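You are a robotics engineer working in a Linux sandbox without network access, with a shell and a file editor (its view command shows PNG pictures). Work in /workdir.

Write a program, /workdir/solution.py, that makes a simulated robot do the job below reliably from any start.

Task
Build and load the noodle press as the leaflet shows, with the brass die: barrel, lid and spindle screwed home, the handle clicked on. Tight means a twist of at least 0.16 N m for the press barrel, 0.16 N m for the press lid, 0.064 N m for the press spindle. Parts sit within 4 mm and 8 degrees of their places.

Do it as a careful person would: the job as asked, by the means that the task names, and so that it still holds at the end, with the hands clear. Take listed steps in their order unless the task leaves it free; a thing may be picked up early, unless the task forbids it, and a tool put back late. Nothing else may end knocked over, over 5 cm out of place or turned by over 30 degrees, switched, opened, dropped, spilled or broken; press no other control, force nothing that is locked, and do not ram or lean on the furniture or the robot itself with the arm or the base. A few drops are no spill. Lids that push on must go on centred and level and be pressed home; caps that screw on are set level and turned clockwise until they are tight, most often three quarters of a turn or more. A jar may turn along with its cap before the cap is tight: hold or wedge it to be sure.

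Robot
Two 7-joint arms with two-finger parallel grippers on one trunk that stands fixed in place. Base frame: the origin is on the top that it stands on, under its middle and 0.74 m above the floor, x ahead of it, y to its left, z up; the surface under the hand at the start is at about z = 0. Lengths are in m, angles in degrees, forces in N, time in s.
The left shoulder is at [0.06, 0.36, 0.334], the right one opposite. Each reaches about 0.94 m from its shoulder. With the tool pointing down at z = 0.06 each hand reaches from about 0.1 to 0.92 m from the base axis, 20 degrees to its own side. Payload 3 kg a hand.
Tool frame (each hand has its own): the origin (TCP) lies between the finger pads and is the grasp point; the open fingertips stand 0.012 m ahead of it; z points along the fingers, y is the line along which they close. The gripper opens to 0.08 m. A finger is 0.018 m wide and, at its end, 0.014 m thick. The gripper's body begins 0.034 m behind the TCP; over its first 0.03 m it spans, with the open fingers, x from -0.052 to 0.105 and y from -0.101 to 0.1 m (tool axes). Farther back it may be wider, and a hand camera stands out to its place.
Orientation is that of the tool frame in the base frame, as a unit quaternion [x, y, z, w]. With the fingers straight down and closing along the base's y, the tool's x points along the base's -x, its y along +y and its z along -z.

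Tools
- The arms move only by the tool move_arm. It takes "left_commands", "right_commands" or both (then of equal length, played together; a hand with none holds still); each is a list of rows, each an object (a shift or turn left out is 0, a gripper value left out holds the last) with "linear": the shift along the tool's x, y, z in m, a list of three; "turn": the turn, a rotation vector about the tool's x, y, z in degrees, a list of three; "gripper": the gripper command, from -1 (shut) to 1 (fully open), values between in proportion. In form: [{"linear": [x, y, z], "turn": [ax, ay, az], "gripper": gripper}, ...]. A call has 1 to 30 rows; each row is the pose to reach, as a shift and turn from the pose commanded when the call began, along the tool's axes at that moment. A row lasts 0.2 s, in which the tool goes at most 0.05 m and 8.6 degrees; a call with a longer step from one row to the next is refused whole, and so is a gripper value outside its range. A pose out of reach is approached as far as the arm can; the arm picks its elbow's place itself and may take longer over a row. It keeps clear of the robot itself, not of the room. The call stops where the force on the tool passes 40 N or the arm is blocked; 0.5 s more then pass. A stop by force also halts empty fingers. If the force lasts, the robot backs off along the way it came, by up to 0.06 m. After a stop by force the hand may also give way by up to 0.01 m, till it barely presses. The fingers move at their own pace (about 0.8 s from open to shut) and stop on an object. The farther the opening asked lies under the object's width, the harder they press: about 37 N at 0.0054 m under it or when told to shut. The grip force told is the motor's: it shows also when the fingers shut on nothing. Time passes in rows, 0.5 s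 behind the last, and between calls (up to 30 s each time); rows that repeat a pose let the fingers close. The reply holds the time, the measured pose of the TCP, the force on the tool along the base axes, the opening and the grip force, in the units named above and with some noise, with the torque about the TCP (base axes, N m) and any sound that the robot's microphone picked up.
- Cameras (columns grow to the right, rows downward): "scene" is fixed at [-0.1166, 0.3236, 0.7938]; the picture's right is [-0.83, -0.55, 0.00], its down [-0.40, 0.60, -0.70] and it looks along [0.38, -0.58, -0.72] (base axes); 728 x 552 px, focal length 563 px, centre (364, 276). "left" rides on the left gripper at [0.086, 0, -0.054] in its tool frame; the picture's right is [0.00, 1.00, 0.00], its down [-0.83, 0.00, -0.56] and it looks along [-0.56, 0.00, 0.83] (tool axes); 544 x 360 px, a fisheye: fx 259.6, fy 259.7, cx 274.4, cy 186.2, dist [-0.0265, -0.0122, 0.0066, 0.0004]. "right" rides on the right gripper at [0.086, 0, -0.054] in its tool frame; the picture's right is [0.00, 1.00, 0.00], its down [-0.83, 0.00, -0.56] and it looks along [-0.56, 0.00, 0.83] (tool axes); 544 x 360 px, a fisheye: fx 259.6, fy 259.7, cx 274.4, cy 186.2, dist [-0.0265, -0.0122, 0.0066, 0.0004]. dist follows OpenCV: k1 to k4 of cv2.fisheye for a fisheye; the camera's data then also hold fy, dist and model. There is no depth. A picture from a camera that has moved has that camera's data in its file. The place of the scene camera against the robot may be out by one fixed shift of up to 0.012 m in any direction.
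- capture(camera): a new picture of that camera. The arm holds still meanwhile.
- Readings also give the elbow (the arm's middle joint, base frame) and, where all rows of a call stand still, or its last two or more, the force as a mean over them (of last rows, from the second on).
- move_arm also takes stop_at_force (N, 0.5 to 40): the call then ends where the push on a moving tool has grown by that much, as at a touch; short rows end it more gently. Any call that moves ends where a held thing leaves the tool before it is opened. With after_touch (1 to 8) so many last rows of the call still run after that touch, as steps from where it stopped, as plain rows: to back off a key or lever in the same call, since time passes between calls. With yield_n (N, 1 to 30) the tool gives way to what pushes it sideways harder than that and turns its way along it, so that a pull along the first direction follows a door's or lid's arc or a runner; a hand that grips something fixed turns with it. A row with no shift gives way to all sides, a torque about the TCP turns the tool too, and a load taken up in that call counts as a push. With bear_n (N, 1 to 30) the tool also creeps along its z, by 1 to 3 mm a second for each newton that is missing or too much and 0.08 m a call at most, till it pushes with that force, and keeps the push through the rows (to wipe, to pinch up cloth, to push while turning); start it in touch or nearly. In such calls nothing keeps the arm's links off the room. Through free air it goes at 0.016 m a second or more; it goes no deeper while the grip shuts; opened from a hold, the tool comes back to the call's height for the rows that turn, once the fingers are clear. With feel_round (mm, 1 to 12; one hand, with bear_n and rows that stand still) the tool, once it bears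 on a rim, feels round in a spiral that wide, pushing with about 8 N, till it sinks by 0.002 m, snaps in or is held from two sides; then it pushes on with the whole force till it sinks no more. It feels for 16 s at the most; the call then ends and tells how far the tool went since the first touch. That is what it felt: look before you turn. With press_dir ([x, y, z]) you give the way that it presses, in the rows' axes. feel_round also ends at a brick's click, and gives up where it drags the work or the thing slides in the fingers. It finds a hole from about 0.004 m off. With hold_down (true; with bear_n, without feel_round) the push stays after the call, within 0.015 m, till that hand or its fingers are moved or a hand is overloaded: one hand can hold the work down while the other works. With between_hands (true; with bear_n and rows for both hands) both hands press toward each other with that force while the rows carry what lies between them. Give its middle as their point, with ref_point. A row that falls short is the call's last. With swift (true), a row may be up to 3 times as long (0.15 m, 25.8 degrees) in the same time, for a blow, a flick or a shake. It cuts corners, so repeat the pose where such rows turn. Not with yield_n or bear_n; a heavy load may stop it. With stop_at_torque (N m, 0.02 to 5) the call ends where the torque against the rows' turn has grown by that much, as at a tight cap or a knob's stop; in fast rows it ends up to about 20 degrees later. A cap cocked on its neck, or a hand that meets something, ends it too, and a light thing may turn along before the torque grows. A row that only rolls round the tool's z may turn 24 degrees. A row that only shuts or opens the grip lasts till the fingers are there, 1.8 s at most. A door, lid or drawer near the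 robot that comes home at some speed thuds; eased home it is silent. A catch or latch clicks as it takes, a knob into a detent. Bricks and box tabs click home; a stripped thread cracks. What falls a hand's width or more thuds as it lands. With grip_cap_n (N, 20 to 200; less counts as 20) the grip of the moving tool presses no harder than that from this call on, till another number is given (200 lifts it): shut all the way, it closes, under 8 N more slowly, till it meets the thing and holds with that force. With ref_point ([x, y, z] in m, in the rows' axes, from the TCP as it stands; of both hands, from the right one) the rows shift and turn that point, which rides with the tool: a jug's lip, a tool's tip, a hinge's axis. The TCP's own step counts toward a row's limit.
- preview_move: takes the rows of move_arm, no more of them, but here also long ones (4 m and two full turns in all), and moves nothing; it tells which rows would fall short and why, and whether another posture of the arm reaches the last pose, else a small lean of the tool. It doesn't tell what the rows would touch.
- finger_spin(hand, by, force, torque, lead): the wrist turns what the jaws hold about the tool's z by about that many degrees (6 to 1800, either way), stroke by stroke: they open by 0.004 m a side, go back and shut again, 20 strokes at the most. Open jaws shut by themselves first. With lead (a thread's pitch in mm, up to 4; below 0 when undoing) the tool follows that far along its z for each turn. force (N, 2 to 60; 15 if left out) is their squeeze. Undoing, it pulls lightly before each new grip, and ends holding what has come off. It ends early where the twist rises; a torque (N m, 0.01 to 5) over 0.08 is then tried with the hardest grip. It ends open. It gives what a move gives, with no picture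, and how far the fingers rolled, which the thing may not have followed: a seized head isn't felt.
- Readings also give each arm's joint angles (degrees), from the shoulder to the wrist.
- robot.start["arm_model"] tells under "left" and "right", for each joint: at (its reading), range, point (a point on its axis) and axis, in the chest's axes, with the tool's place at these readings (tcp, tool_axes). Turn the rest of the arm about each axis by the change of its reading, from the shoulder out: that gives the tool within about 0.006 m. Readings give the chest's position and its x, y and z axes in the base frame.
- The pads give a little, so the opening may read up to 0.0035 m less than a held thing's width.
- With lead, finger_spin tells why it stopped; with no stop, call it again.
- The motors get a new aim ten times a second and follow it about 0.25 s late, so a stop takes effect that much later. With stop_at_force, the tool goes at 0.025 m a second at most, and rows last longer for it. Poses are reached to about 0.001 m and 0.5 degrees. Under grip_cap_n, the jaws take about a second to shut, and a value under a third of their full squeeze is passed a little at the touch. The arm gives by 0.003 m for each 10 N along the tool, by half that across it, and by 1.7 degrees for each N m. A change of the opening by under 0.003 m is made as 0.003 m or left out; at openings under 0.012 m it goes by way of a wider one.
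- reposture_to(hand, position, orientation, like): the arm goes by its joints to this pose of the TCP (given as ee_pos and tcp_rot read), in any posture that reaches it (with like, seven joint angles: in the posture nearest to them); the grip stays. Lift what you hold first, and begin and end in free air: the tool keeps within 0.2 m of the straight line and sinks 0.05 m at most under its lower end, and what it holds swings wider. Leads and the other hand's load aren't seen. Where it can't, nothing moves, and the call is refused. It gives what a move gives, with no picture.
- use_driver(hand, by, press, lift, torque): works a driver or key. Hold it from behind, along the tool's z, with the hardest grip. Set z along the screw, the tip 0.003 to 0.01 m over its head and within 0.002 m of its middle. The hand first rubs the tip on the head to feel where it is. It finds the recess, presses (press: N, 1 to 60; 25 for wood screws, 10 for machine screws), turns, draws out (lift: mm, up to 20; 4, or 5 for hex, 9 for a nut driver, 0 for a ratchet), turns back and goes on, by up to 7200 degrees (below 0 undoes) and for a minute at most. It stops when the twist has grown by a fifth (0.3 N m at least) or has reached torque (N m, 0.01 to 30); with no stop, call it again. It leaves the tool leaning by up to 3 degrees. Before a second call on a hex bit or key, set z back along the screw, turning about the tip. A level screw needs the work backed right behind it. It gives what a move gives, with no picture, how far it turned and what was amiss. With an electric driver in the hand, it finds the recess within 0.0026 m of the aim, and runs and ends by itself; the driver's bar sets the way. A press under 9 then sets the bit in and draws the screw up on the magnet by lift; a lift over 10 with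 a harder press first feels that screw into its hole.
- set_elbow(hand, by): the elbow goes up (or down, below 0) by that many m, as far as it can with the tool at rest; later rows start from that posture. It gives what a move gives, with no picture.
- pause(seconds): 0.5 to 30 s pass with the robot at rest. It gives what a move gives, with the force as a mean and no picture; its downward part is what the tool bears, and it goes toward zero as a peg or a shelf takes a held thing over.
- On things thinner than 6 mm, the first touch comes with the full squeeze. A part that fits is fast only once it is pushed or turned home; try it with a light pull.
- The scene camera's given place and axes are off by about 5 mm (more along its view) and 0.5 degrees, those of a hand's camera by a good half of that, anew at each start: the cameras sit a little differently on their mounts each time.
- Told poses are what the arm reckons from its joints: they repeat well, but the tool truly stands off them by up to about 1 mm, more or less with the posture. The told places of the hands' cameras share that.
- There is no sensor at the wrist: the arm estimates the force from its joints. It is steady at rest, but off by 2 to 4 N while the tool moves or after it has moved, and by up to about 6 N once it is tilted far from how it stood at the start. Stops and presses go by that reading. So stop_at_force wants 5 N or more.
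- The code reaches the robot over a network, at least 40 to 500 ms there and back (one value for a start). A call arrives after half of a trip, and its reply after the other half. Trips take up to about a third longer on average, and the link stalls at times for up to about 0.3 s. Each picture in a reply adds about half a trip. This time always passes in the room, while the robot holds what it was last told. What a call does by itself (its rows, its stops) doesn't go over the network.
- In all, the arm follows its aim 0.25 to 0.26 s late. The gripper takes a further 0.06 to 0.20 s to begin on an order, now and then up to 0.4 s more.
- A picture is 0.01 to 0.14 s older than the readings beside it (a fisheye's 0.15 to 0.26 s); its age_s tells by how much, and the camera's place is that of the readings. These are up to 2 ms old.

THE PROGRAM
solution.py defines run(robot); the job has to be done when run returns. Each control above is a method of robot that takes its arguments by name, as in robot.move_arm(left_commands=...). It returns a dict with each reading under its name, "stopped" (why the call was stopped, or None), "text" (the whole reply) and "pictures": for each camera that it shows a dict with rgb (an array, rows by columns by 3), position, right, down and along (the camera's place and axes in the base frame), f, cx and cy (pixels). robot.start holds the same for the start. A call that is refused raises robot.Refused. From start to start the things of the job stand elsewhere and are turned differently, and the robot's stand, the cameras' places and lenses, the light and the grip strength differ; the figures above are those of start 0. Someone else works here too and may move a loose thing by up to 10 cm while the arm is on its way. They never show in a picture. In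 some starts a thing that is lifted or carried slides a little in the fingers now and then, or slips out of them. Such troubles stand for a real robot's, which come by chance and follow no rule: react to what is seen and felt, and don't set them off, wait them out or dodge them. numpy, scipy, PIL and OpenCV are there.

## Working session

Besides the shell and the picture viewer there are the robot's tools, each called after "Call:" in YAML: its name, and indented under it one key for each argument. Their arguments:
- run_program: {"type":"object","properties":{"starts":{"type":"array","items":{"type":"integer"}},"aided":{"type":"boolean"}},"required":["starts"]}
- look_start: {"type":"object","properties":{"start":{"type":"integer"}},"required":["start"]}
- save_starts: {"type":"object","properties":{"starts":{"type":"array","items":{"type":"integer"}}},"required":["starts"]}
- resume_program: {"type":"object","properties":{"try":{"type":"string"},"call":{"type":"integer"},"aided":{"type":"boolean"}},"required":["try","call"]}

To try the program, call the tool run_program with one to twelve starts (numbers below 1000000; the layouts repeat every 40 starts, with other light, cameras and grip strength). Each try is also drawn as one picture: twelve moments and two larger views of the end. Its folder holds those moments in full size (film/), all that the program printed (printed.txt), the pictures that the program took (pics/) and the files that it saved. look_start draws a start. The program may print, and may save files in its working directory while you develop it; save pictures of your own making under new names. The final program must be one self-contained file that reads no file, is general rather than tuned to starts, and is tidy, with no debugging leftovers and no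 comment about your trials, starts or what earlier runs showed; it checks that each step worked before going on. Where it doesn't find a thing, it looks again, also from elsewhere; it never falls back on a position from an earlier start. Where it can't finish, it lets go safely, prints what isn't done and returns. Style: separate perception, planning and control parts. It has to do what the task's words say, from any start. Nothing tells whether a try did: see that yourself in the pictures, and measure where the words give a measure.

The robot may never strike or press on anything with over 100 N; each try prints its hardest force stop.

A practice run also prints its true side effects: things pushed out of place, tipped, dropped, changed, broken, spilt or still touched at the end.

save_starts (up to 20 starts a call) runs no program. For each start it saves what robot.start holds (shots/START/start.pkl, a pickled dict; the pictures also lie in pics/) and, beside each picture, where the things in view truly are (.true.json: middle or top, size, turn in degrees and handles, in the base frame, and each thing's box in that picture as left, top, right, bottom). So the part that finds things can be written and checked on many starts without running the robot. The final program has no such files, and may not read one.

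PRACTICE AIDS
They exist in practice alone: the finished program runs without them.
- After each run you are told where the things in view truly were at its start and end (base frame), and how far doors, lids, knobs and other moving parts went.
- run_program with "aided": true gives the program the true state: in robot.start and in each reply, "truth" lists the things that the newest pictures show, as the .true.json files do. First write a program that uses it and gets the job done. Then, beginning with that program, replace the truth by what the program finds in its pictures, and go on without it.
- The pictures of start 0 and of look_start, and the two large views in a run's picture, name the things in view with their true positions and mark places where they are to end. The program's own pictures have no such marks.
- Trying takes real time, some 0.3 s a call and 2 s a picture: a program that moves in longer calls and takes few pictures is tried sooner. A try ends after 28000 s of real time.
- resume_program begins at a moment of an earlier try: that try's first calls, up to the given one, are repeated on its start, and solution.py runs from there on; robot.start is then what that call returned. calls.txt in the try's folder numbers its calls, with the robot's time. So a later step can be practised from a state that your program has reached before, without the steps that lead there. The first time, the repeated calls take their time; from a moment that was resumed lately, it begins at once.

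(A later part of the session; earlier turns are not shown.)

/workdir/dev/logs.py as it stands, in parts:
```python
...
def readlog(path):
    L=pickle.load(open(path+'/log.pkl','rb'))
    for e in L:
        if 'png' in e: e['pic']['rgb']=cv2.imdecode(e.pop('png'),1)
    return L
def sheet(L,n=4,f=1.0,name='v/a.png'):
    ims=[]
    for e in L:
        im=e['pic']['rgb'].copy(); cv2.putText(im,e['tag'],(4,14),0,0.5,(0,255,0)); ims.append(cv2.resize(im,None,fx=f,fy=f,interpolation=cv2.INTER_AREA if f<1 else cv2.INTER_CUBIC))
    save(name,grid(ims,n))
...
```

```bash
cd /workdir; cat src/d_control.py; cat dev/collect1.py; cat dev/logs.py
```

```text
# =============================================================================================
# Control
# =============================================================================================

class Slipped(Trouble):
    """The held part has left the fingers."""


class Link:
    """The robot, with its latest readings."""

    def __init__(self, robot):
        self.robot = robot
        self.readings = dict(robot.start)

    def call(self, tool, **arguments):
        try:
            reply = getattr(self.robot, tool)(**arguments)
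        except self.robot.Refused as refusal:
            raise Trouble(f"{tool} was refused: {refusal}") from None
        if "left_ee_pos" in reply:
            self.readings = reply
        return reply


class Arm:
    """Moves one arm and keeps track of the pose that it was last told to hold."""

    ROWS_PER_CALL = 30
    PARKED = (0.0, -30.0, -90.0, 110.0, -30.0, 70.0, -45.0)

    def __init__(self, link, name):
        self.link, self.name = link, name
        self.kinematics = Kinematics(link.robot.start, name)
        self.side = self.kinematics.side
        self.aim = self.pose
        self.parked = False

    def reading(self, key):
        return self.link.readings[f"{self.name}_{key}"]

    @property
    def pose(self):
        return frame(self.reading("ee_pos"), Rotation.from_quat(self.reading("tcp_rot")).as_matrix())

    @property
    def joints(self):
        return np.array(self.reading("joint angles"))

    @property
    def gap(self):
        return self.reading("finger_gap")

    def rows(self, poses):
        steps = np.linalg.inv(self.aim) @ np.asarray(poses)
        turns = Rotation.from_matrix(steps[:, :3, :3]).as_rotvec(degrees=True)
        return [{"linear": step[:3, 3].tolist(), "turn": rotation.tolist()}
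                for step, rotation in zip(steps, turns)]

    def send(self, rows, **options):
        return self.link.call("move_arm", **{f"{self.name}_commands": rows}, **options)

    def reaches(self, poses):
        """Whether the robot itself expects to get along these poses."""
        picks = np.unique(np.linspace(0, len(poses) - 1, self.ROWS_PER_CALL).round().astype(int))
        rows = self.rows(np.asarray(poses)[picks])
        return "fall short" not in self.link.call(
            "preview_move", **{f"{self.name}_commands": rows})["text"]

    def follow(self, poses, **options):
        """Go along the poses, one a row.  Returns why the arm stopped early, or None."""
        self.parked = False
        for first in range(0, len(poses), self.ROWS_PER_CALL):
            batch = poses[first:first + self.ROWS_PER_CALL]
            stopped = self.send(self.rows(batch), **options)["stopped"]
            self.aim = np.array(batch[-1])
            if stopped or distance(self.aim, self.pose) > 0.012:
                self.aim = self.pose
                if stopped and "left the tool" in stopped:
                    raise Slipped("the part slipped out of the fingers")
                return stopped or "the arm fell short"
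        return None

    def go(self, poses, **options):
        """Follow the poses through free air, and come to rest at the last."""
        stopped = self.follow(list(poses) + [poses[-1]], **options)
        if stopped:
            raise Trouble(f"the {self.name} arm did not get through: {stopped}")

    def move(self, goal, step=0.04, **options):
        self.go(straight_path(self.aim, goal, step), **options)

    def reposture(self, joints):
        goal = self.kinematics.chain(np.array([joints]))[0][0]
        self.link.call("reposture_to", hand=self.name, position=goal[:3, 3].tolist(),
                       orientation=Rotation.from_matrix(goal[:3, :3]).as_quat().tolist(),
                       like=[float(angle) for angle in joints])
        self.aim, self.parked = self.pose, False

    def cross(self, first, last, step):
        """Swing from one posture to another, gently at both ends."""
        tools = self.kinematics.chain(first + np.linspace(0, 1, 12)[:, None] * (last - first))[0]
        effort = max(max(distance(a, b) / step, angle_between(a, b) / 7.5)
                     for a, b in zip(tools, tools[1:])) * 11
        poses = self.kinematics.chain(first + eased(effort)[:, None] * (last - first))[0]
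        if not self.parked and distance(poses[0], self.aim) < 0.045 and angle_between(
                poses[0], self.aim) < 8.5 and self.reaches(poses):
            self.follow(poses)
        if np.abs(self.joints - last).max() > 14 or distance(self.pose, poses[-1]) > 0.01:
            self.reposture(last)

    def park(self):
        if not self.parked:
            self.reposture(self.PARKED)
            self.parked = True

    def open_to(self, opening):
        self.send([{"gripper": float(np.clip(opening / 0.04 - 1, -1, 1))}])
        return self.gap

    def picture(self):
        return self.link.call("capture", camera=self.name)


def eased(steps):
    """Fractions of a way that takes `steps` full steps, with shorter ones at both ends."""
    count = int(np.ceil(steps)) + 2
    speeds = np.minimum(1.0, (np.minimum(np.arange(count), np.arange(count)[::-1]) + 1) / 3)
    return np.cumsum(speeds) / speeds.sum()


def straight_path(start, goal, step=0.04, turn_step=8.0):
    swing = Rotation.from_matrix(start[:3, :3].T @ goal[:3, :3]).as_rotvec(degrees=True)
    steps = max(distance(start, goal) / step, np.linalg.norm(swing) / turn_step)
    return [frame((1 - t) * start[:3, 3] + t * goal[:3, 3], start[:3, :3] @ turn(swing, t))
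            for t in eased(steps)]


import pickle, time
NAMES={'brass vermicelli die':'die','rice dough roll':'dough','press piston':'piston','press barrel':'barrel','press lid':'lid','press spindle':'spindle','press handle':'handle','dough saucer':'saucer','spindle block':'block'}
class Leaf:
    def __init__(s,t): s.T=np.linalg.inv(frame((*t['centre'][:2],0),turn(UP,t['yaw']+90)))
    def clearance(s,P):
        q=P@s.T[:3,:3].T+s.T[:3,3]; u=q[...,0]+0.097
        return np.maximum.reduce([-u*0.866+q[...,2]*0.5,np.abs(q[...,1])-0.21,q[...,2]-0.265])
def true_pose(n,t):
    H=SHAPES[n][-1].end[2] if n!='handle' else 0.023
    if t['tilt']>45: R=turn(UP,t['yaw'])@turn(Y,t['tilt'])
    else: R=turn(UP,t['yaw'])
    return frame(np.array(t['centre'])-R[:,2]*H/2,R)
class Rig:
    def __init__(s,robot):
        s.link=Link(robot); s.arms=[Arm(s.link,n) for n in ('left','right')]
        s.scene=Scene([a.kinematics.shoulder for a in s.arms]); s.plan=Planner(s.scene,s.arms); s.log=[]; s.truth={}
    def snap(s,arm,tag):
        r=arm.picture(); p=dict(r['pictures'][arm.name]); rgb=p.pop('rgb')
        s.log.append(dict(tag=tag,arm=arm.name,pic=p,png=cv2.imencode('.png',rgb)[1],truth=r['truth'],tool=arm.pose,gap=arm.gap,joints=arm.joints))
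        for t in r['truth']:
            s.truth[t['name']]=t
            if t['name'] in NAMES: s.scene.things[NAMES[t['name']]]=true_pose(NAMES[t['name']],t)
            if t['name']=='leaflet': s.scene.clutter=Leaf(t)
            if t['name']=='steel ribbon die' and 'stand' not in s.scene.things: s.scene.things['stand']=frame((t['centre'][0]+0.05,t['centre'][1]-0.24,0))
    def travel(s,arm,goal,load=None,without=()):
        o=s.plan.other(arm)
        if not o.parked:
            if o.aim[2,3]<0.33: o.follow(straight_path(o.aim,shifted(o.aim,(0.34-o.aim[2,3])*UP)))
            if o.pose[2,3]<0.25: print('   low park',o.pose[:3,3])
            o.park()
        above,first,last=s.plan.route(arm,goal,load,without)
        if not arm.parked and distance(above,arm.aim)>0.005: arm.follow(straight_path(arm.aim,above))
        arm.cross(first,last,0.045); arm.move(goal)
def run(robot):
    g=Rig(robot)
    try:
        for a in g.arms:
            a.open_to(0.08)
            if a.aim[2,3]<0.36: a.move(shifted(a.aim,(0.36-a.aim[2,3])*UP))
        for a in g.arms[::-1]:
            for y in (0.5,0.32,0.14,-0.04)[::a.side]:
                g.travel(a,frame((0.35,a.side*y,0.36),hand_axes(-90*a.side,-21))); a.go([a.aim]); g.snap(a,'survey')
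        S=g.scene.things['stand']; print('stand',S[:3,3],'t',g.link.readings['time_s'])
        for a in g.arms:
            P=[frame(S[:3,3]+UP*z,hand_axes(-90*a.side+dy))@frame((-dx,0,0)) for dy,z,dx in ((-90,0.13,0),(0,0.13,0),(0,0.2,-0.03),(90,0.13,0),(0,0.28,-0.02))]
            ok=a.kinematics.solve(np.array(P))[1]>4
            for p,o in zip(P,ok):
                if o:
                    try: g.travel(a,p); a.go([a.aim]); g.snap(a,'stand')
                    except Trouble as e: print('stand view',a.name,e)
        for n in GRIPS:
            t0=time.time(); G=g.plan.grasps(n,g.scene.things[n]); dt=time.time()-t0
            print(n,len(G),[(x.arm.name[0],x.lean,float(round(x.cost,1))) for x in G[:1]],end=' ')
            if n=='barrel': G=[x for x in G if np.linalg.norm(x.tool[:3,3]-apply(g.scene.things[n],0.042*UP))<0.01]
            for x in G[:3]:
                a=x.arm
                try:
                    a.open_to(x.opening)
                    g.travel(a,shifted(x.tool,-0.06*x.tool[:3,2])); a.go([a.aim])
                    old=g.scene.things[n]; g.snap(a,'hover '+n); d=g.scene.things[n][:3,3]-old[:3,3]
                    if np.linalg.norm(d)>0.003: print('   MOVED',n,d.round(3)); break
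                    if not a.reaches([x.tool]): print('   no reach'); continue
                    a.move(x.tool,0.012); g.snap(a,'at '+n)
                    if n=='dough': a.open_to(0.046); a.open_to(0.040); a.open_to(0.0365); g.link.call('pause',seconds=0.5)
                    else: a.open_to(0)
                    g.snap(a,'grip '+n); gap=a.gap; f=a.reading('finger_force')
                    try:
                        a.move(shifted(x.tool,0.1*UP),0.03); g.snap(a,'held '+n)
                        print('gap',gap,f,a.gap,((g.scene.things[n][:3,3]-old[:3,3]-0.1*UP)*1000).round(0),g.truth[[k for k in NAMES if NAMES[k]==n][0]]['tilt'])
                        a.move(shifted(x.tool,0.035*UP)); a.move(x.tool,0.005,stop_at_force=8)
                    except Slipped:
                        g.snap(a,'slip '+n); print('SLIP at',(a.pose[:3,3]-x.tool[:3,3]).round(3),[(np.subtract(t['centre'],old[:3,3]).round(3),t['tilt']) for t in g.log[-1]['truth'] if NAMES.get(t['name'])==n])
                    a.open_to(x.opening); a.move(shifted(a.aim,-0.06*x.tool[:3,2])); g.snap(a,'after '+n)
                    break
                except Trouble as e:
                    print('   trouble',e)
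                    if a.gap<x.opening-0.003: a.open_to(x.opening); a.move(shifted(a.aim,-0.06*x.tool[:3,2])); break
    finally:
        pickle.dump(g.log,open('log.pkl','wb'))
import pickle,cv2,numpy as np,sys
sys.path.insert(0,'/workdir/dev')
from vt import *
def readlog(path):
    L=pickle.load(open(path+'/log.pkl','rb'))
    for e in L:
        if 'png' in e: e['pic']['rgb']=cv2.imdecode(e.pop('png'),1)
    return L
def sheet(L,n=4,f=1.0,name='v/a.png'):
    ims=[]
    for e in L:
        im=e['pic']['rgb'].copy(); cv2.putText(im,e['tag'],(4,14),0,0.5,(0,255,0)); ims.append(cv2.resize(im,None,fx=f,fy=f,interpolation=cv2.INTER_AREA if f<1 else cv2.INTER_CUBIC))
    save(name,grid(ims,n))
if __name__=='__main__':
    L=readlog(sys.argv[1]); sheet([e for e in L if any(k in e['tag'] for k in sys.argv[2].split(','))],int(sys.argv[3]),float(sys.argv[4]))
```

```bash
cd /workdir; cat dev/vt.py dev/fit0.py dev/t1.py; ls runs; ls runs/027_start3 | head; python3 -c "
import sys; sys.path.insert(0,'dev')
from logs import *
L=readlog('runs/027_start3')
print([e['tag'] for e in L])
print({k:v for k,v in L[0]['pic'].items() if k!='rgb'})
import json
print(json.dumps(L[2]['truth'])[:3000])
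"
```

```text
import cv2, numpy as np, pickle, json, glob
def proj(pic,P):
    P=np.asarray(P,float); d=P-np.asarray(pic['position'])
    x=d@np.asarray(pic['right']); y=d@np.asarray(pic['down']); z=d@np.asarray(pic['along'])
    if pic.get('model')=='fisheye':
        r=np.hypot(x,y)+1e-12; th=np.arctan2(r,z); k=pic['dist']; t2=th*th
        td=th*(1+t2*(k[0]+t2*(k[1]+t2*(k[2]+t2*k[3]))))
        return np.stack([pic['cx']+pic['f']*td*x/r,pic['cy']+pic['fy']*td*y/r],-1)
    return np.stack([pic['cx']+pic['f']*x/z,pic['cy']+pic['f']*y/z],-1)
def plane(pic,o,u,v,nu,nv,res):
    a=(np.arange(nu)-nu/2+.5)*res; b=(np.arange(nv)-nv/2+.5)*res
    P=np.asarray(o)+a[None,:,None]*np.asarray(u)+b[:,None,None]*np.asarray(v)
    q=proj(pic,P).astype(np.float32)
    return cv2.remap(pic['rgb'],q[...,0],q[...,1],cv2.INTER_CUBIC)
def load(path):
    if path.endswith('.pkl'):
        r=pickle.load(open(path,'rb')); return list(r['pictures'].values())[0]
    pic=json.load(open(path[:-4]+'.json')); pic['rgb']=cv2.imread(path)[:,:,::-1].copy()
    for k in ('position','right','down','along'): pic[k]=np.array(pic[k])
    return pic
def save(n,im): cv2.imwrite(n,np.ascontiguousarray(im[:,:,::-1]))
def grid(ims,n):
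    h=max(i.shape[0] for i in ims); w=max(i.shape[1] for i in ims)
    out=np.zeros((h*((len(ims)+n-1)//n),w*n,3),np.uint8)
    for k,i in enumerate(ims): out[k//n*h:k//n*h+i.shape[0],k%n*w:k%n*w+i.shape[1]]=i
    return out
import sys; sys.path.insert(0,'/workdir/dev')
import numpy as np, cv2
from vt import *
from scipy.spatial.transform import Rotation as Rot
from scipy.optimize import least_squares
np.set_printoptions(precision=4,suppress=True,linewidth=160)
def corrected(pic,c):
    R=np.stack([pic['right'],pic['down'],pic['along']],1); R=Rot.from_matrix(R).as_matrix()
    p=dict(pic); p['position']=pic['position']+R@c[:3]; R=R@Rot.from_rotvec(c[3:6]).as_matrix()
    p['right'],p['down'],p['along']=R.T
    return p
def lin(pic):
    if 'lin' not in pic: pic['lin']=cv2.GaussianBlur((pic['rgb'].astype(np.float32)/255)**1.0,(0,0),0.6)
    return pic['lin']
def edges(pic,p,n,w,feat=None):
    s=np.arange(-w-1,w+1.01,0.5); q=(p[:,None]+s[None,:,None]*n[:,None]).astype(np.float32)
    im=lin(pic)
    v=cv2.remap(im,q[...,0],q[...,1],cv2.INTER_CUBIC,borderMode=cv2.BORDER_REPLICATE)
    if feat is not None: v=feat(v)
    g=np.linalg.norm(v[:,2:]-v[:,:-2],axis=-1); s=s[1:-1]
    k=np.argmax(g[:,1:-1],1)+1; i=np.arange(len(p)); a,b,c=g[i,k-1],g[i,k],g[i,k+1]
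    ok=(b>=a)&(b>=c)
    off=s[k]+0.5*np.clip(0.5*(a-c)/np.minimum(a-2*b+c,-1e-9),-1,1)
    return p+off[:,None]*n,b*ok
def circ(c,r,z,ph): return np.stack([c[0]+r*np.cos(ph),c[1]+r*np.sin(ph),z+0*ph],-1)
def draw(pic,pts,f=4,cols=None):
    im=cv2.resize(pic['rgb'],None,fx=f,fy=f,interpolation=cv2.INTER_CUBIC)
    for j,p in enumerate(pts):
        for u,v in p: cv2.circle(im,(int(round((u+.5)*f-.5)),int(round((v+.5)*f-.5))),1,[(0,255,0),(255,255,0),(0,255,255),(255,0,255)][j%4],-1)
    return im
from fit0 import *
d='runs/003_start0/'
names=[f'st{i}{a}' for i in range(5) for a in 'ab']+['sttop','stside']
pics=[load(d+n+'.pkl') for n in names]
# x: cam6, cx,cy, zneck,rneck, zpt,zpb,rp
x=np.array([0,0,0,0,0,0,0.31,-0.16,0.068,0.0255,0.060,0.050,0.042])
def model(x,pic,az,dph=0):
    pc=corrected(pic,x[:6]); out=[]
    ph=np.radians(np.arange(0,360,4.0)); rel=np.cos(ph-az)
    leg=np.abs((np.degrees(ph)+60)%120-60)<16
    out.append(circ(x[6:8],x[9],x[8],ph[rel<0.2]+dph))
    out.append(circ(x[6:8],x[12],x[10],ph[(rel<0.15)&~leg&(rel>-0.6)]+dph))
    out.append(circ(x[6:8],x[12],x[11],ph[(rel>0.6)&~leg]+dph))
    return proj(pc,np.vstack(out))
az=[np.arctan2(p['position'][1]+0.16,p['position'][0]-0.31) for p in pics]
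for w in [12,8,5,3,2,2,1.5]:
    obs=[]
    for p,a in zip(pics,az):
        u=model(x,p,a); t=model(x,p,a,1e-3)-u; t/=np.linalg.norm(t,axis=1)[:,None]; n=t[:,::-1]*[1,-1]
        e,s=edges(p,u,n,w,lambda v:(v[...,:1]-v[...,1:2])/(v.sum(-1,keepdims=True)+.05)); obs.append((e,n,s>0.01))
    def res(x): return np.concatenate([(((model(x,p,a)-e)*n).sum(1))[ok] for p,a,(e,n,ok) in zip(pics[:10]+pics[11:],az[:10]+az[11:],obs[:10]+obs[11:])])
    r=least_squares(res,x,loss='cauchy',f_scale=w/4,x_scale=[1e-3]*13); x=r.x
    print(w,x*1000,np.median(np.abs(r.fun)))
np.save('v/x3.npy',x)
ims=[draw(pics[i],[model(x,pics[i],az[i]),obs[i][0]],3)[200:900,450:1200] for i in (0,1,3,7,10,11)]
save('v/a.png',grid(ims,3))
002_start0
003_start0
004_start0
005_start0
006_start0
007_start0
008_start0
009_start0
010_start0
011_start10
012_start0
013_start0
014_start0
015_start0
016_start0
017_start0
018_start0
019_start0
020_start0
021_start0
022_start0
023_start0
024_start0
025_start0
026_start1
026_start2
027_start10
027_start11
027_start14
027_start19
027_start3
027_start4
027_start5
027_start6
027_start7
027_start9
calls.txt
film
film.png
log.pkl
pics
printed.txt
solution.py
['survey', 'survey', 'survey', 'survey', 'survey', 'survey', 'survey', 'survey', 'stand', 'stand', 'stand', 'stand', 'stand', 'stand', 'stand', 'stand', 'stand', 'stand', 'hover die', 'at die', 'grip die', 'held die', 'after die', 'hover barrel', 'at barrel', 'grip barrel', 'held barrel', 'after barrel', 'hover dough', 'at dough', 'grip dough', 'held dough', 'after dough', 'hover piston', 'at piston', 'grip piston', 'held piston', 'after piston', 'hover lid', 'at lid', 'grip lid', 'held lid', 'after lid', 'hover spindle', 'at spindle', 'grip spindle', 'held spindle', 'after spindle', 'hover handle', 'at handle', 'grip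 handle', 'held handle', 'after handle']
{'position': array([ 0.349 , -0.0206,  0.4409]), 'right': array([-1.0e+00,  1.7e-03,  1.0e-04]), 'down': array([0.0017, 0.9748, 0.2233]), 'along': array([ 4.000e-04,  2.233e-01, -9.748e-01]), 'f': 259.6, 'cx': 274.4, 'cy': 186.2, 'fy': 259.7, 'dist': array([-0.0265, -0.0122,  0.0066,  0.0004]), 'model': 'fisheye', 'age_s': 0.202}
[{"name": "brass vermicelli die", "centre": [0.555, 0.203, 0.007], "size": [0.044, 0.044, 0.014], "yaw": 120.0, "tilt": 0, "foot_top_z": [0.0, 0.014]}, {"name": "rice dough roll", "centre": [0.354, 0.221, 0.034], "size": [0.041, 0.041, 0.06], "yaw": 100.0, "tilt": 0, "foot_top_z": [0.004, 0.064]}, {"name": "press piston", "centre": [0.391, -0.322, 0.012], "size": [0.044, 0.044, 0.024], "yaw": 59.0, "tilt": 0, "foot_top_z": [0.0, 0.024]}, {"name": "press barrel", "centre": [0.196, -0.201, 0.027], "size": [0.058, 0.058, 0.092], "yaw": 166.0, "tilt": 93, "foot_top_z": [-0.004, 0.059]}, {"name": "press lid", "centre": [0.344, 0.032, 0.019], "size": [0.058, 0.058, 0.037], "yaw": -91.0, "tilt": 0, "foot_top_z": [0.0, 0.037]}, {"name": "press spindle", "centre": [0.357, -0.193, 0.056], "size": [0.02, 0.023, 0.1], "yaw": -87.0, "tilt": 0, "foot_top_z": [0.006, 0.106]}, {"name": "press handle", "centre": [0.228, -0.313, 0.012], "size": [0.148, 0.026, 0.023], "yaw": -16.0, "tilt": 0, "foot_top_z": [0.0, 0.023]}, {"name": "spindle block", "centre": [0.357, -0.193, 0.015], "size": [0.07, 0.07, 0.03], "yaw": 93.0, "tilt": 0, "foot_top_z": [0.0, 0.03]}, {"name": "leaflet", "centre": [0.593, -0.128, 0.133], "size": [0.42, 0.193, 0.265], "yaw": -86.0, "tilt": 0, "foot_top_z": [0.0, 0.265]}]
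```

```bash
cd /workdir; python3 dev/logs.py runs/027_start3 survey 3 1.0
```

```text
(no output)
```

View /workdir/v/a.png

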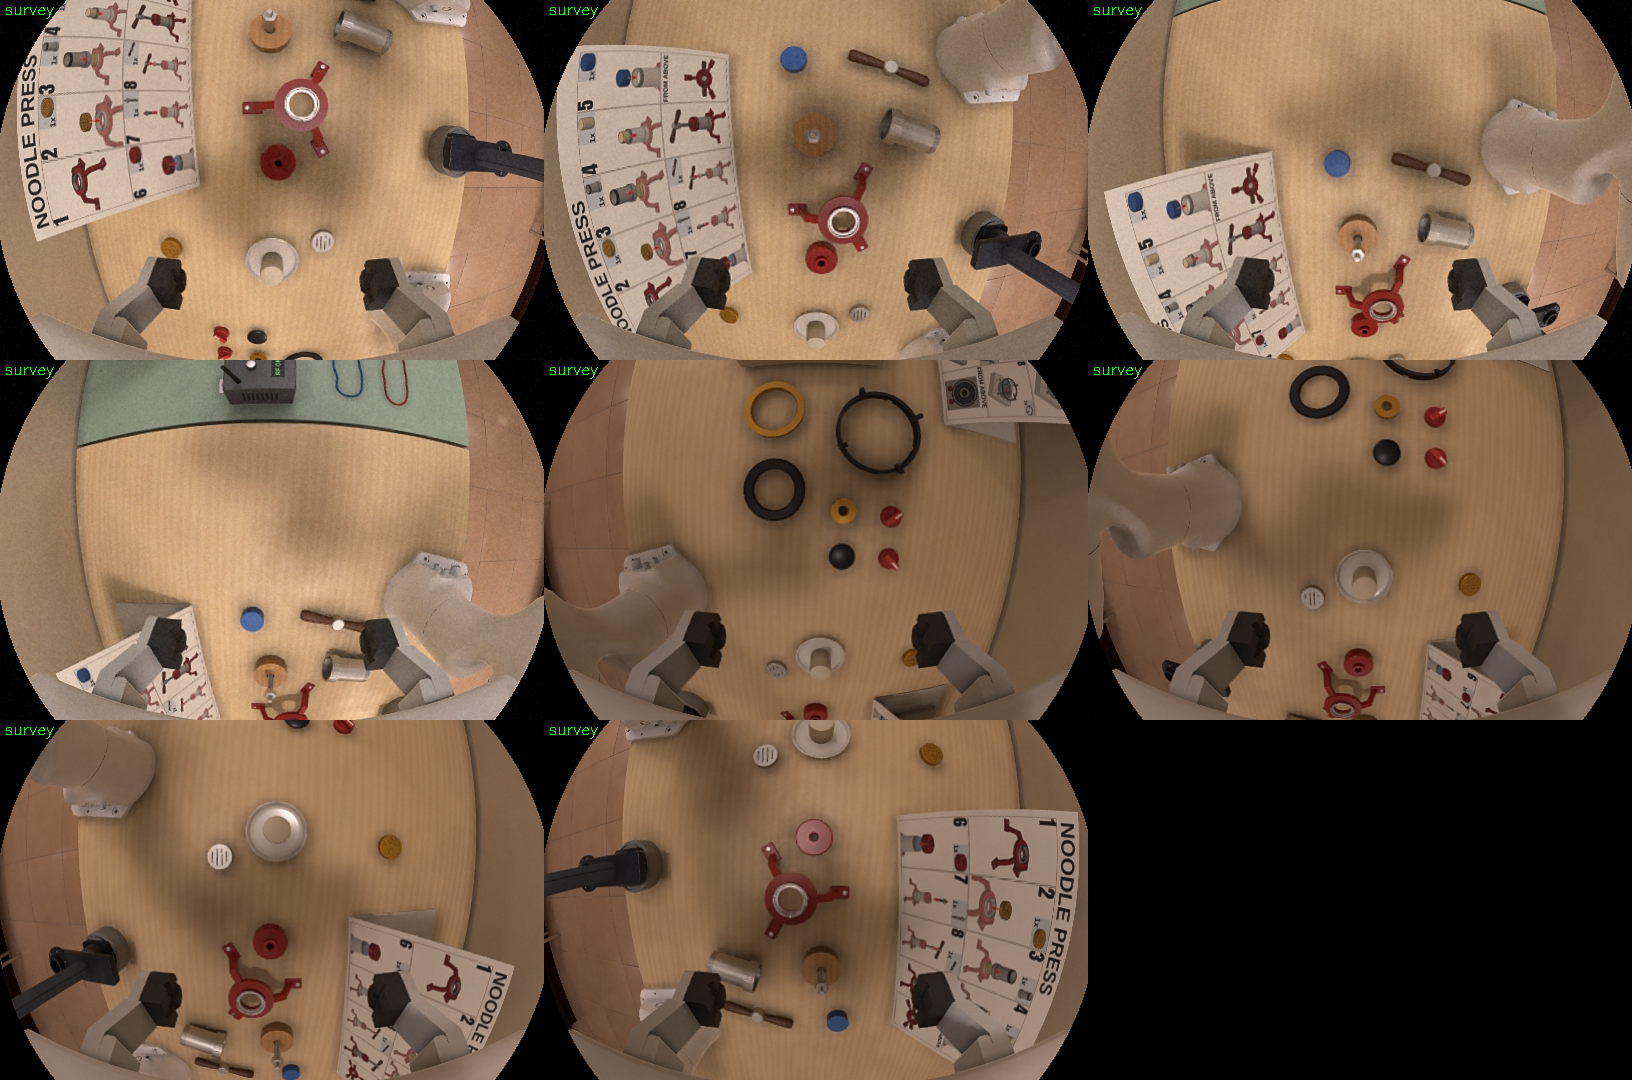

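```bash
cd /workdir; cat > dev/s1.py <<'E'
from logs import *
import glob
runs=sorted(glob.glob('runs/026_*')+glob.glob('runs/027_*'))
ims=[]
for r in runs:
    L=readlog(r); S=[e for e in L if e['tag']=='survey']
    for k in (1,6):
        e=S[k]; e['tag']=r[-8:]+e['arm']; ims.append(e)
sheet(ims[:12],3,1.0,'v/a.png'); sheet(ims[12:],3,1.0,'v/b.png')
E
python3 dev/s1.py
```

```text
(no output)
```

View /workdir/v/a.png

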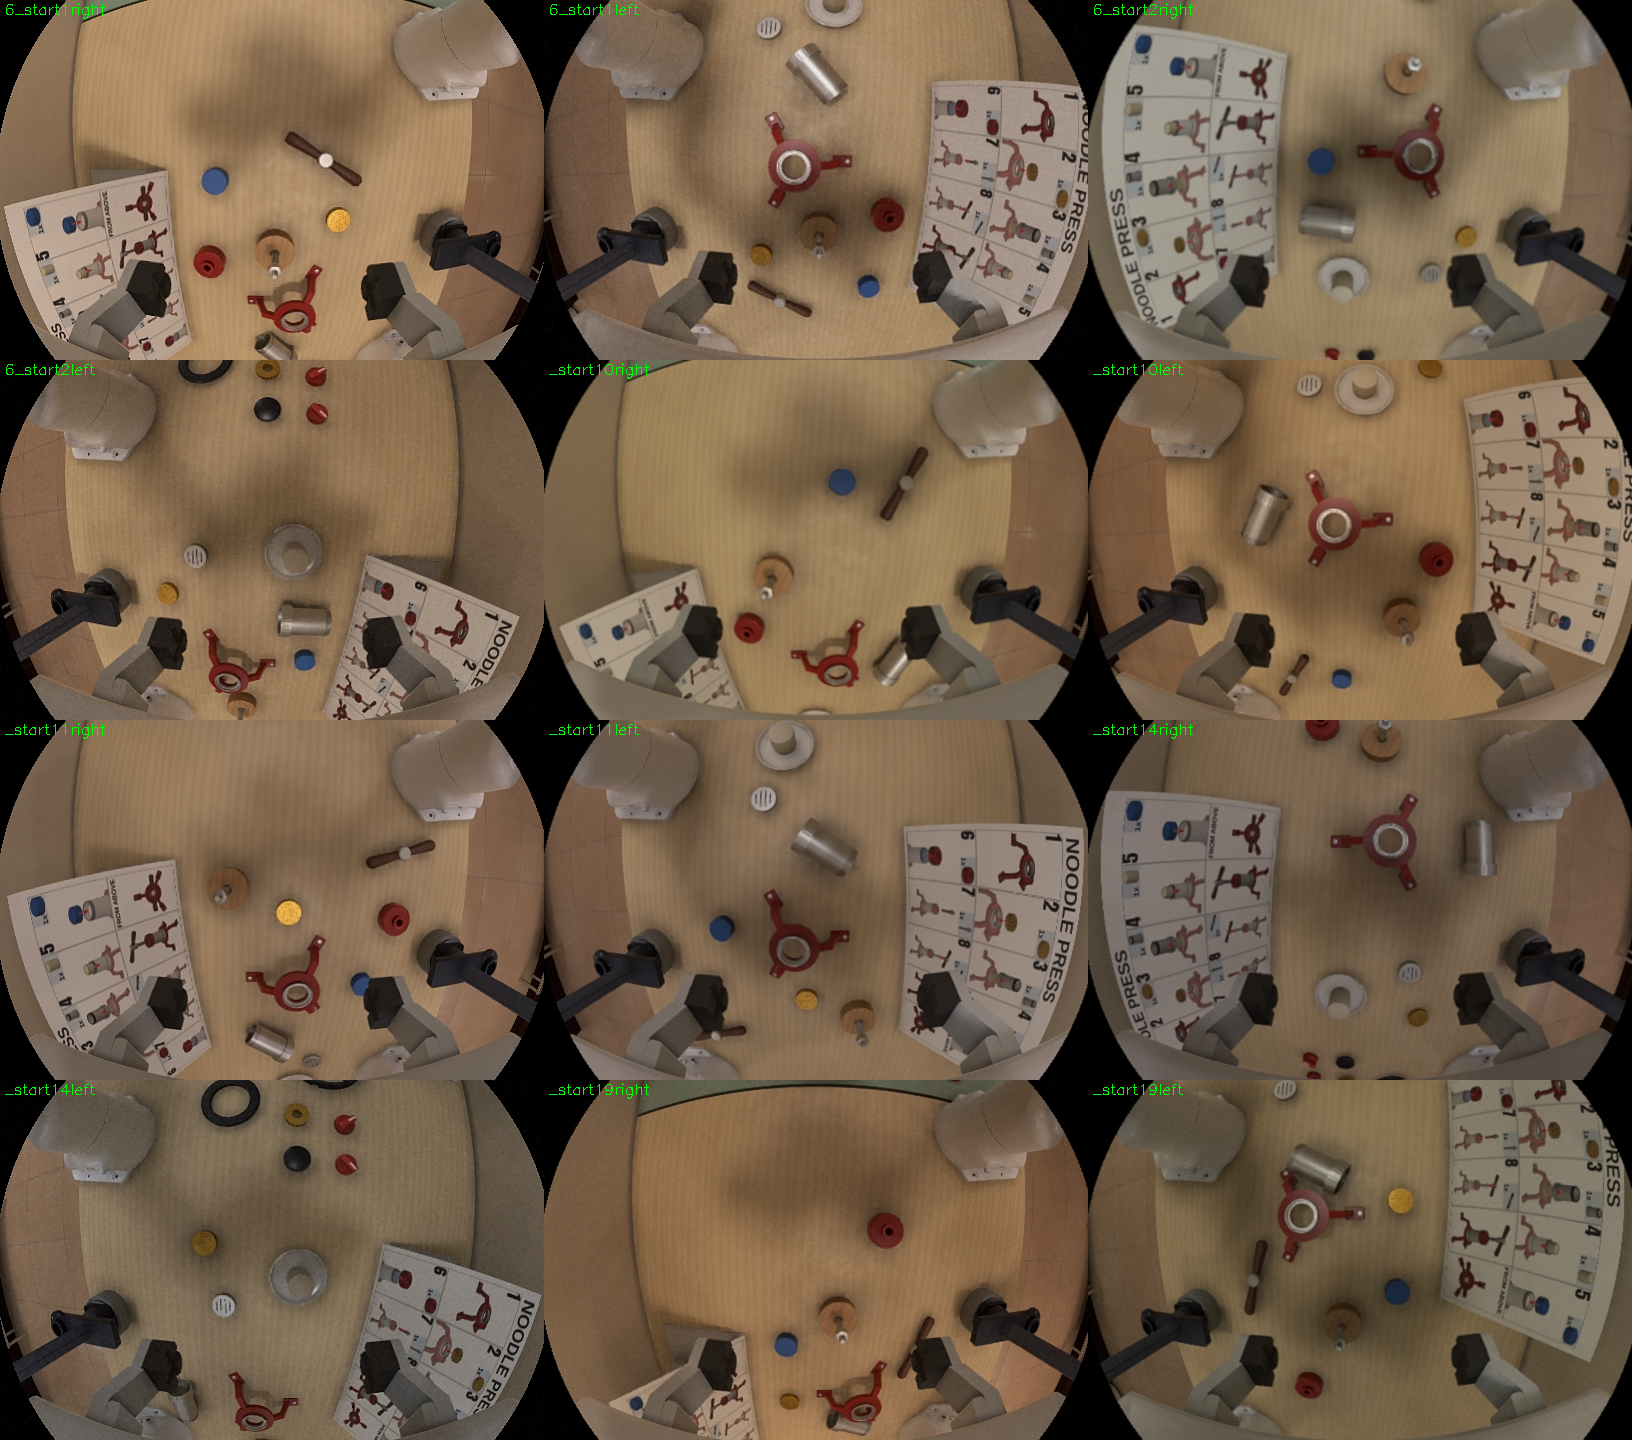

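View /workdir/v/b.png

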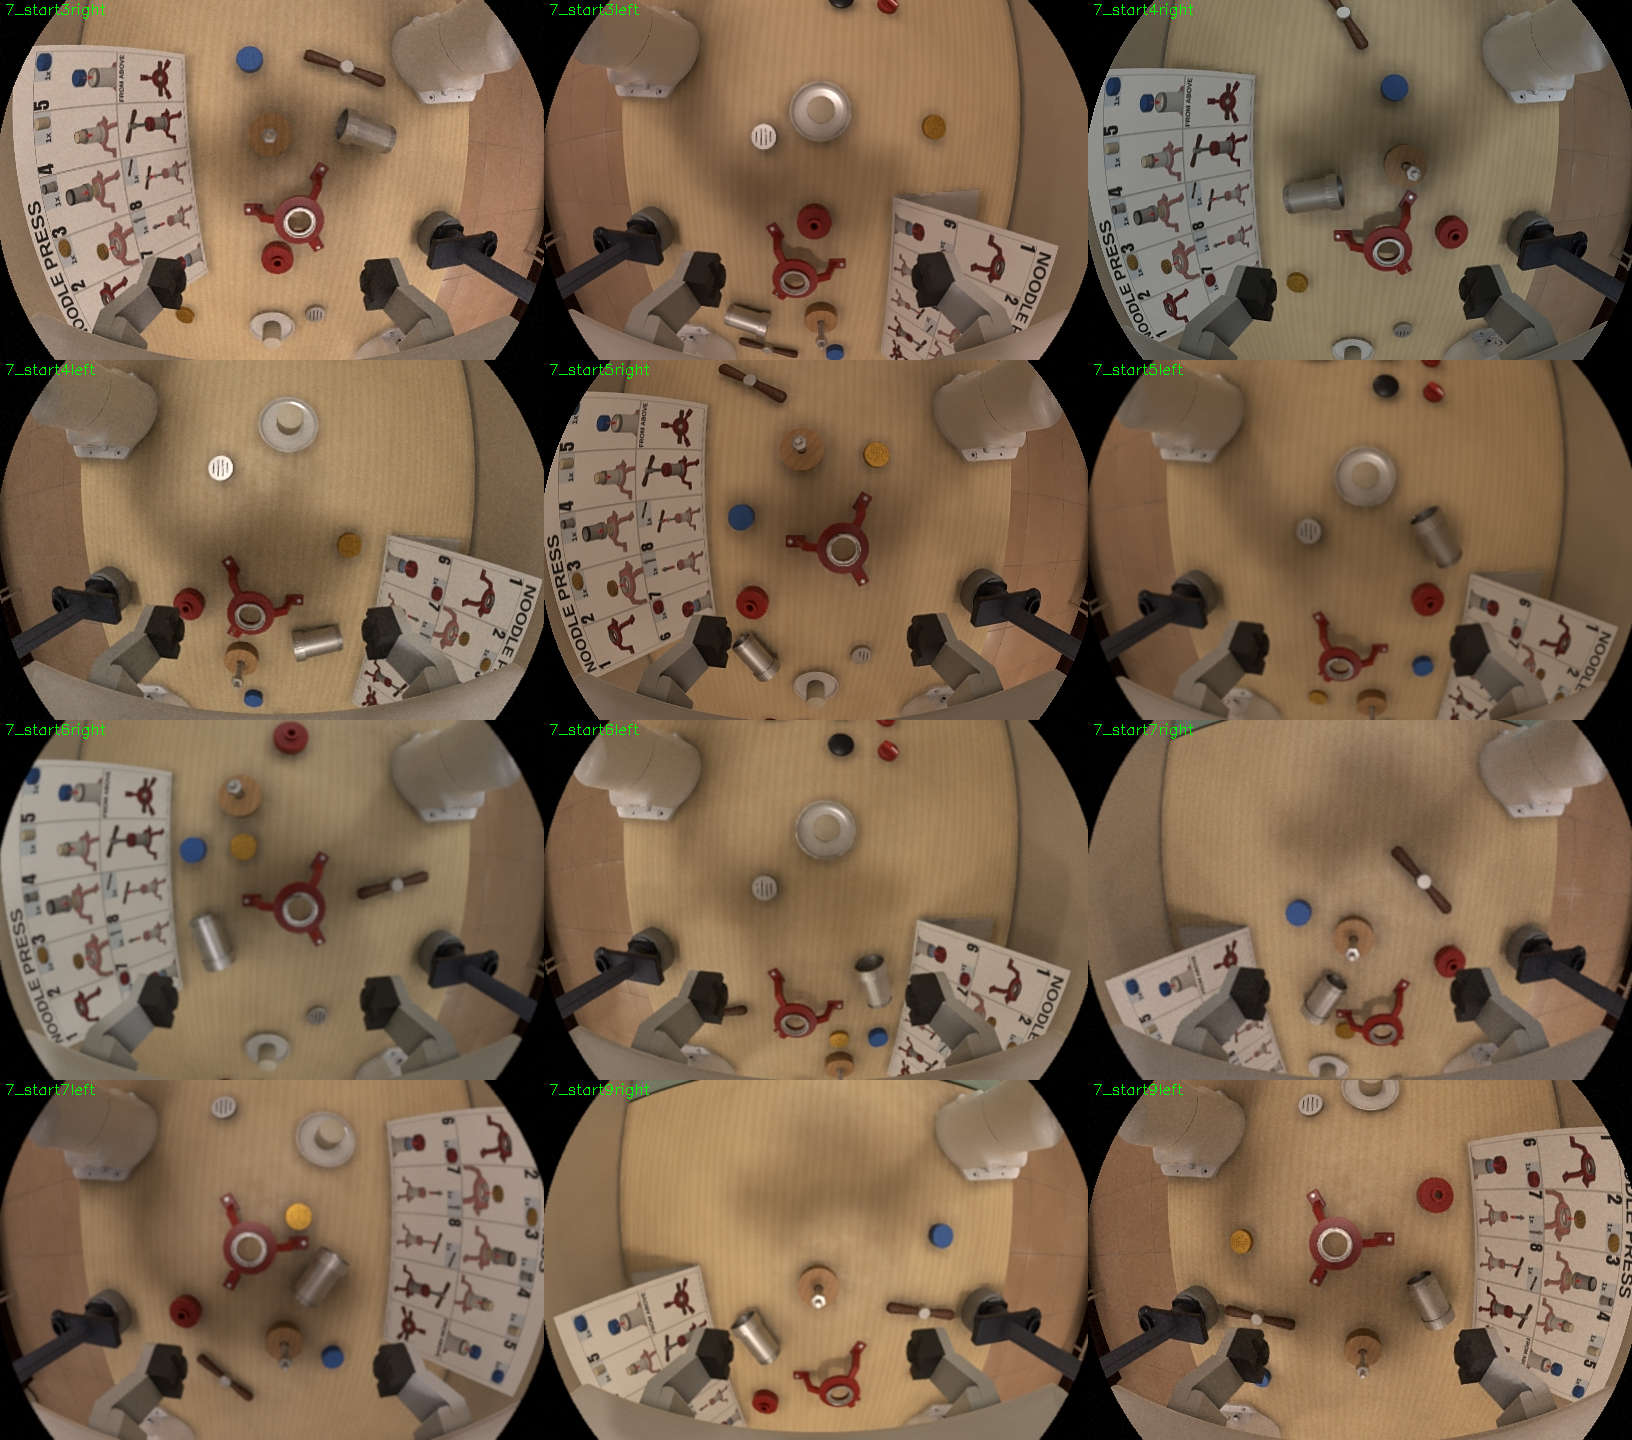

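```bash
cd /workdir; python3 dev/logs.py runs/027_start3 "hover,grip,held" 3 0.85; cp v/a.png v/b.png; python3 dev/logs.py runs/027_start3 "stand" 3 0.85
```

```text
(no output)
```

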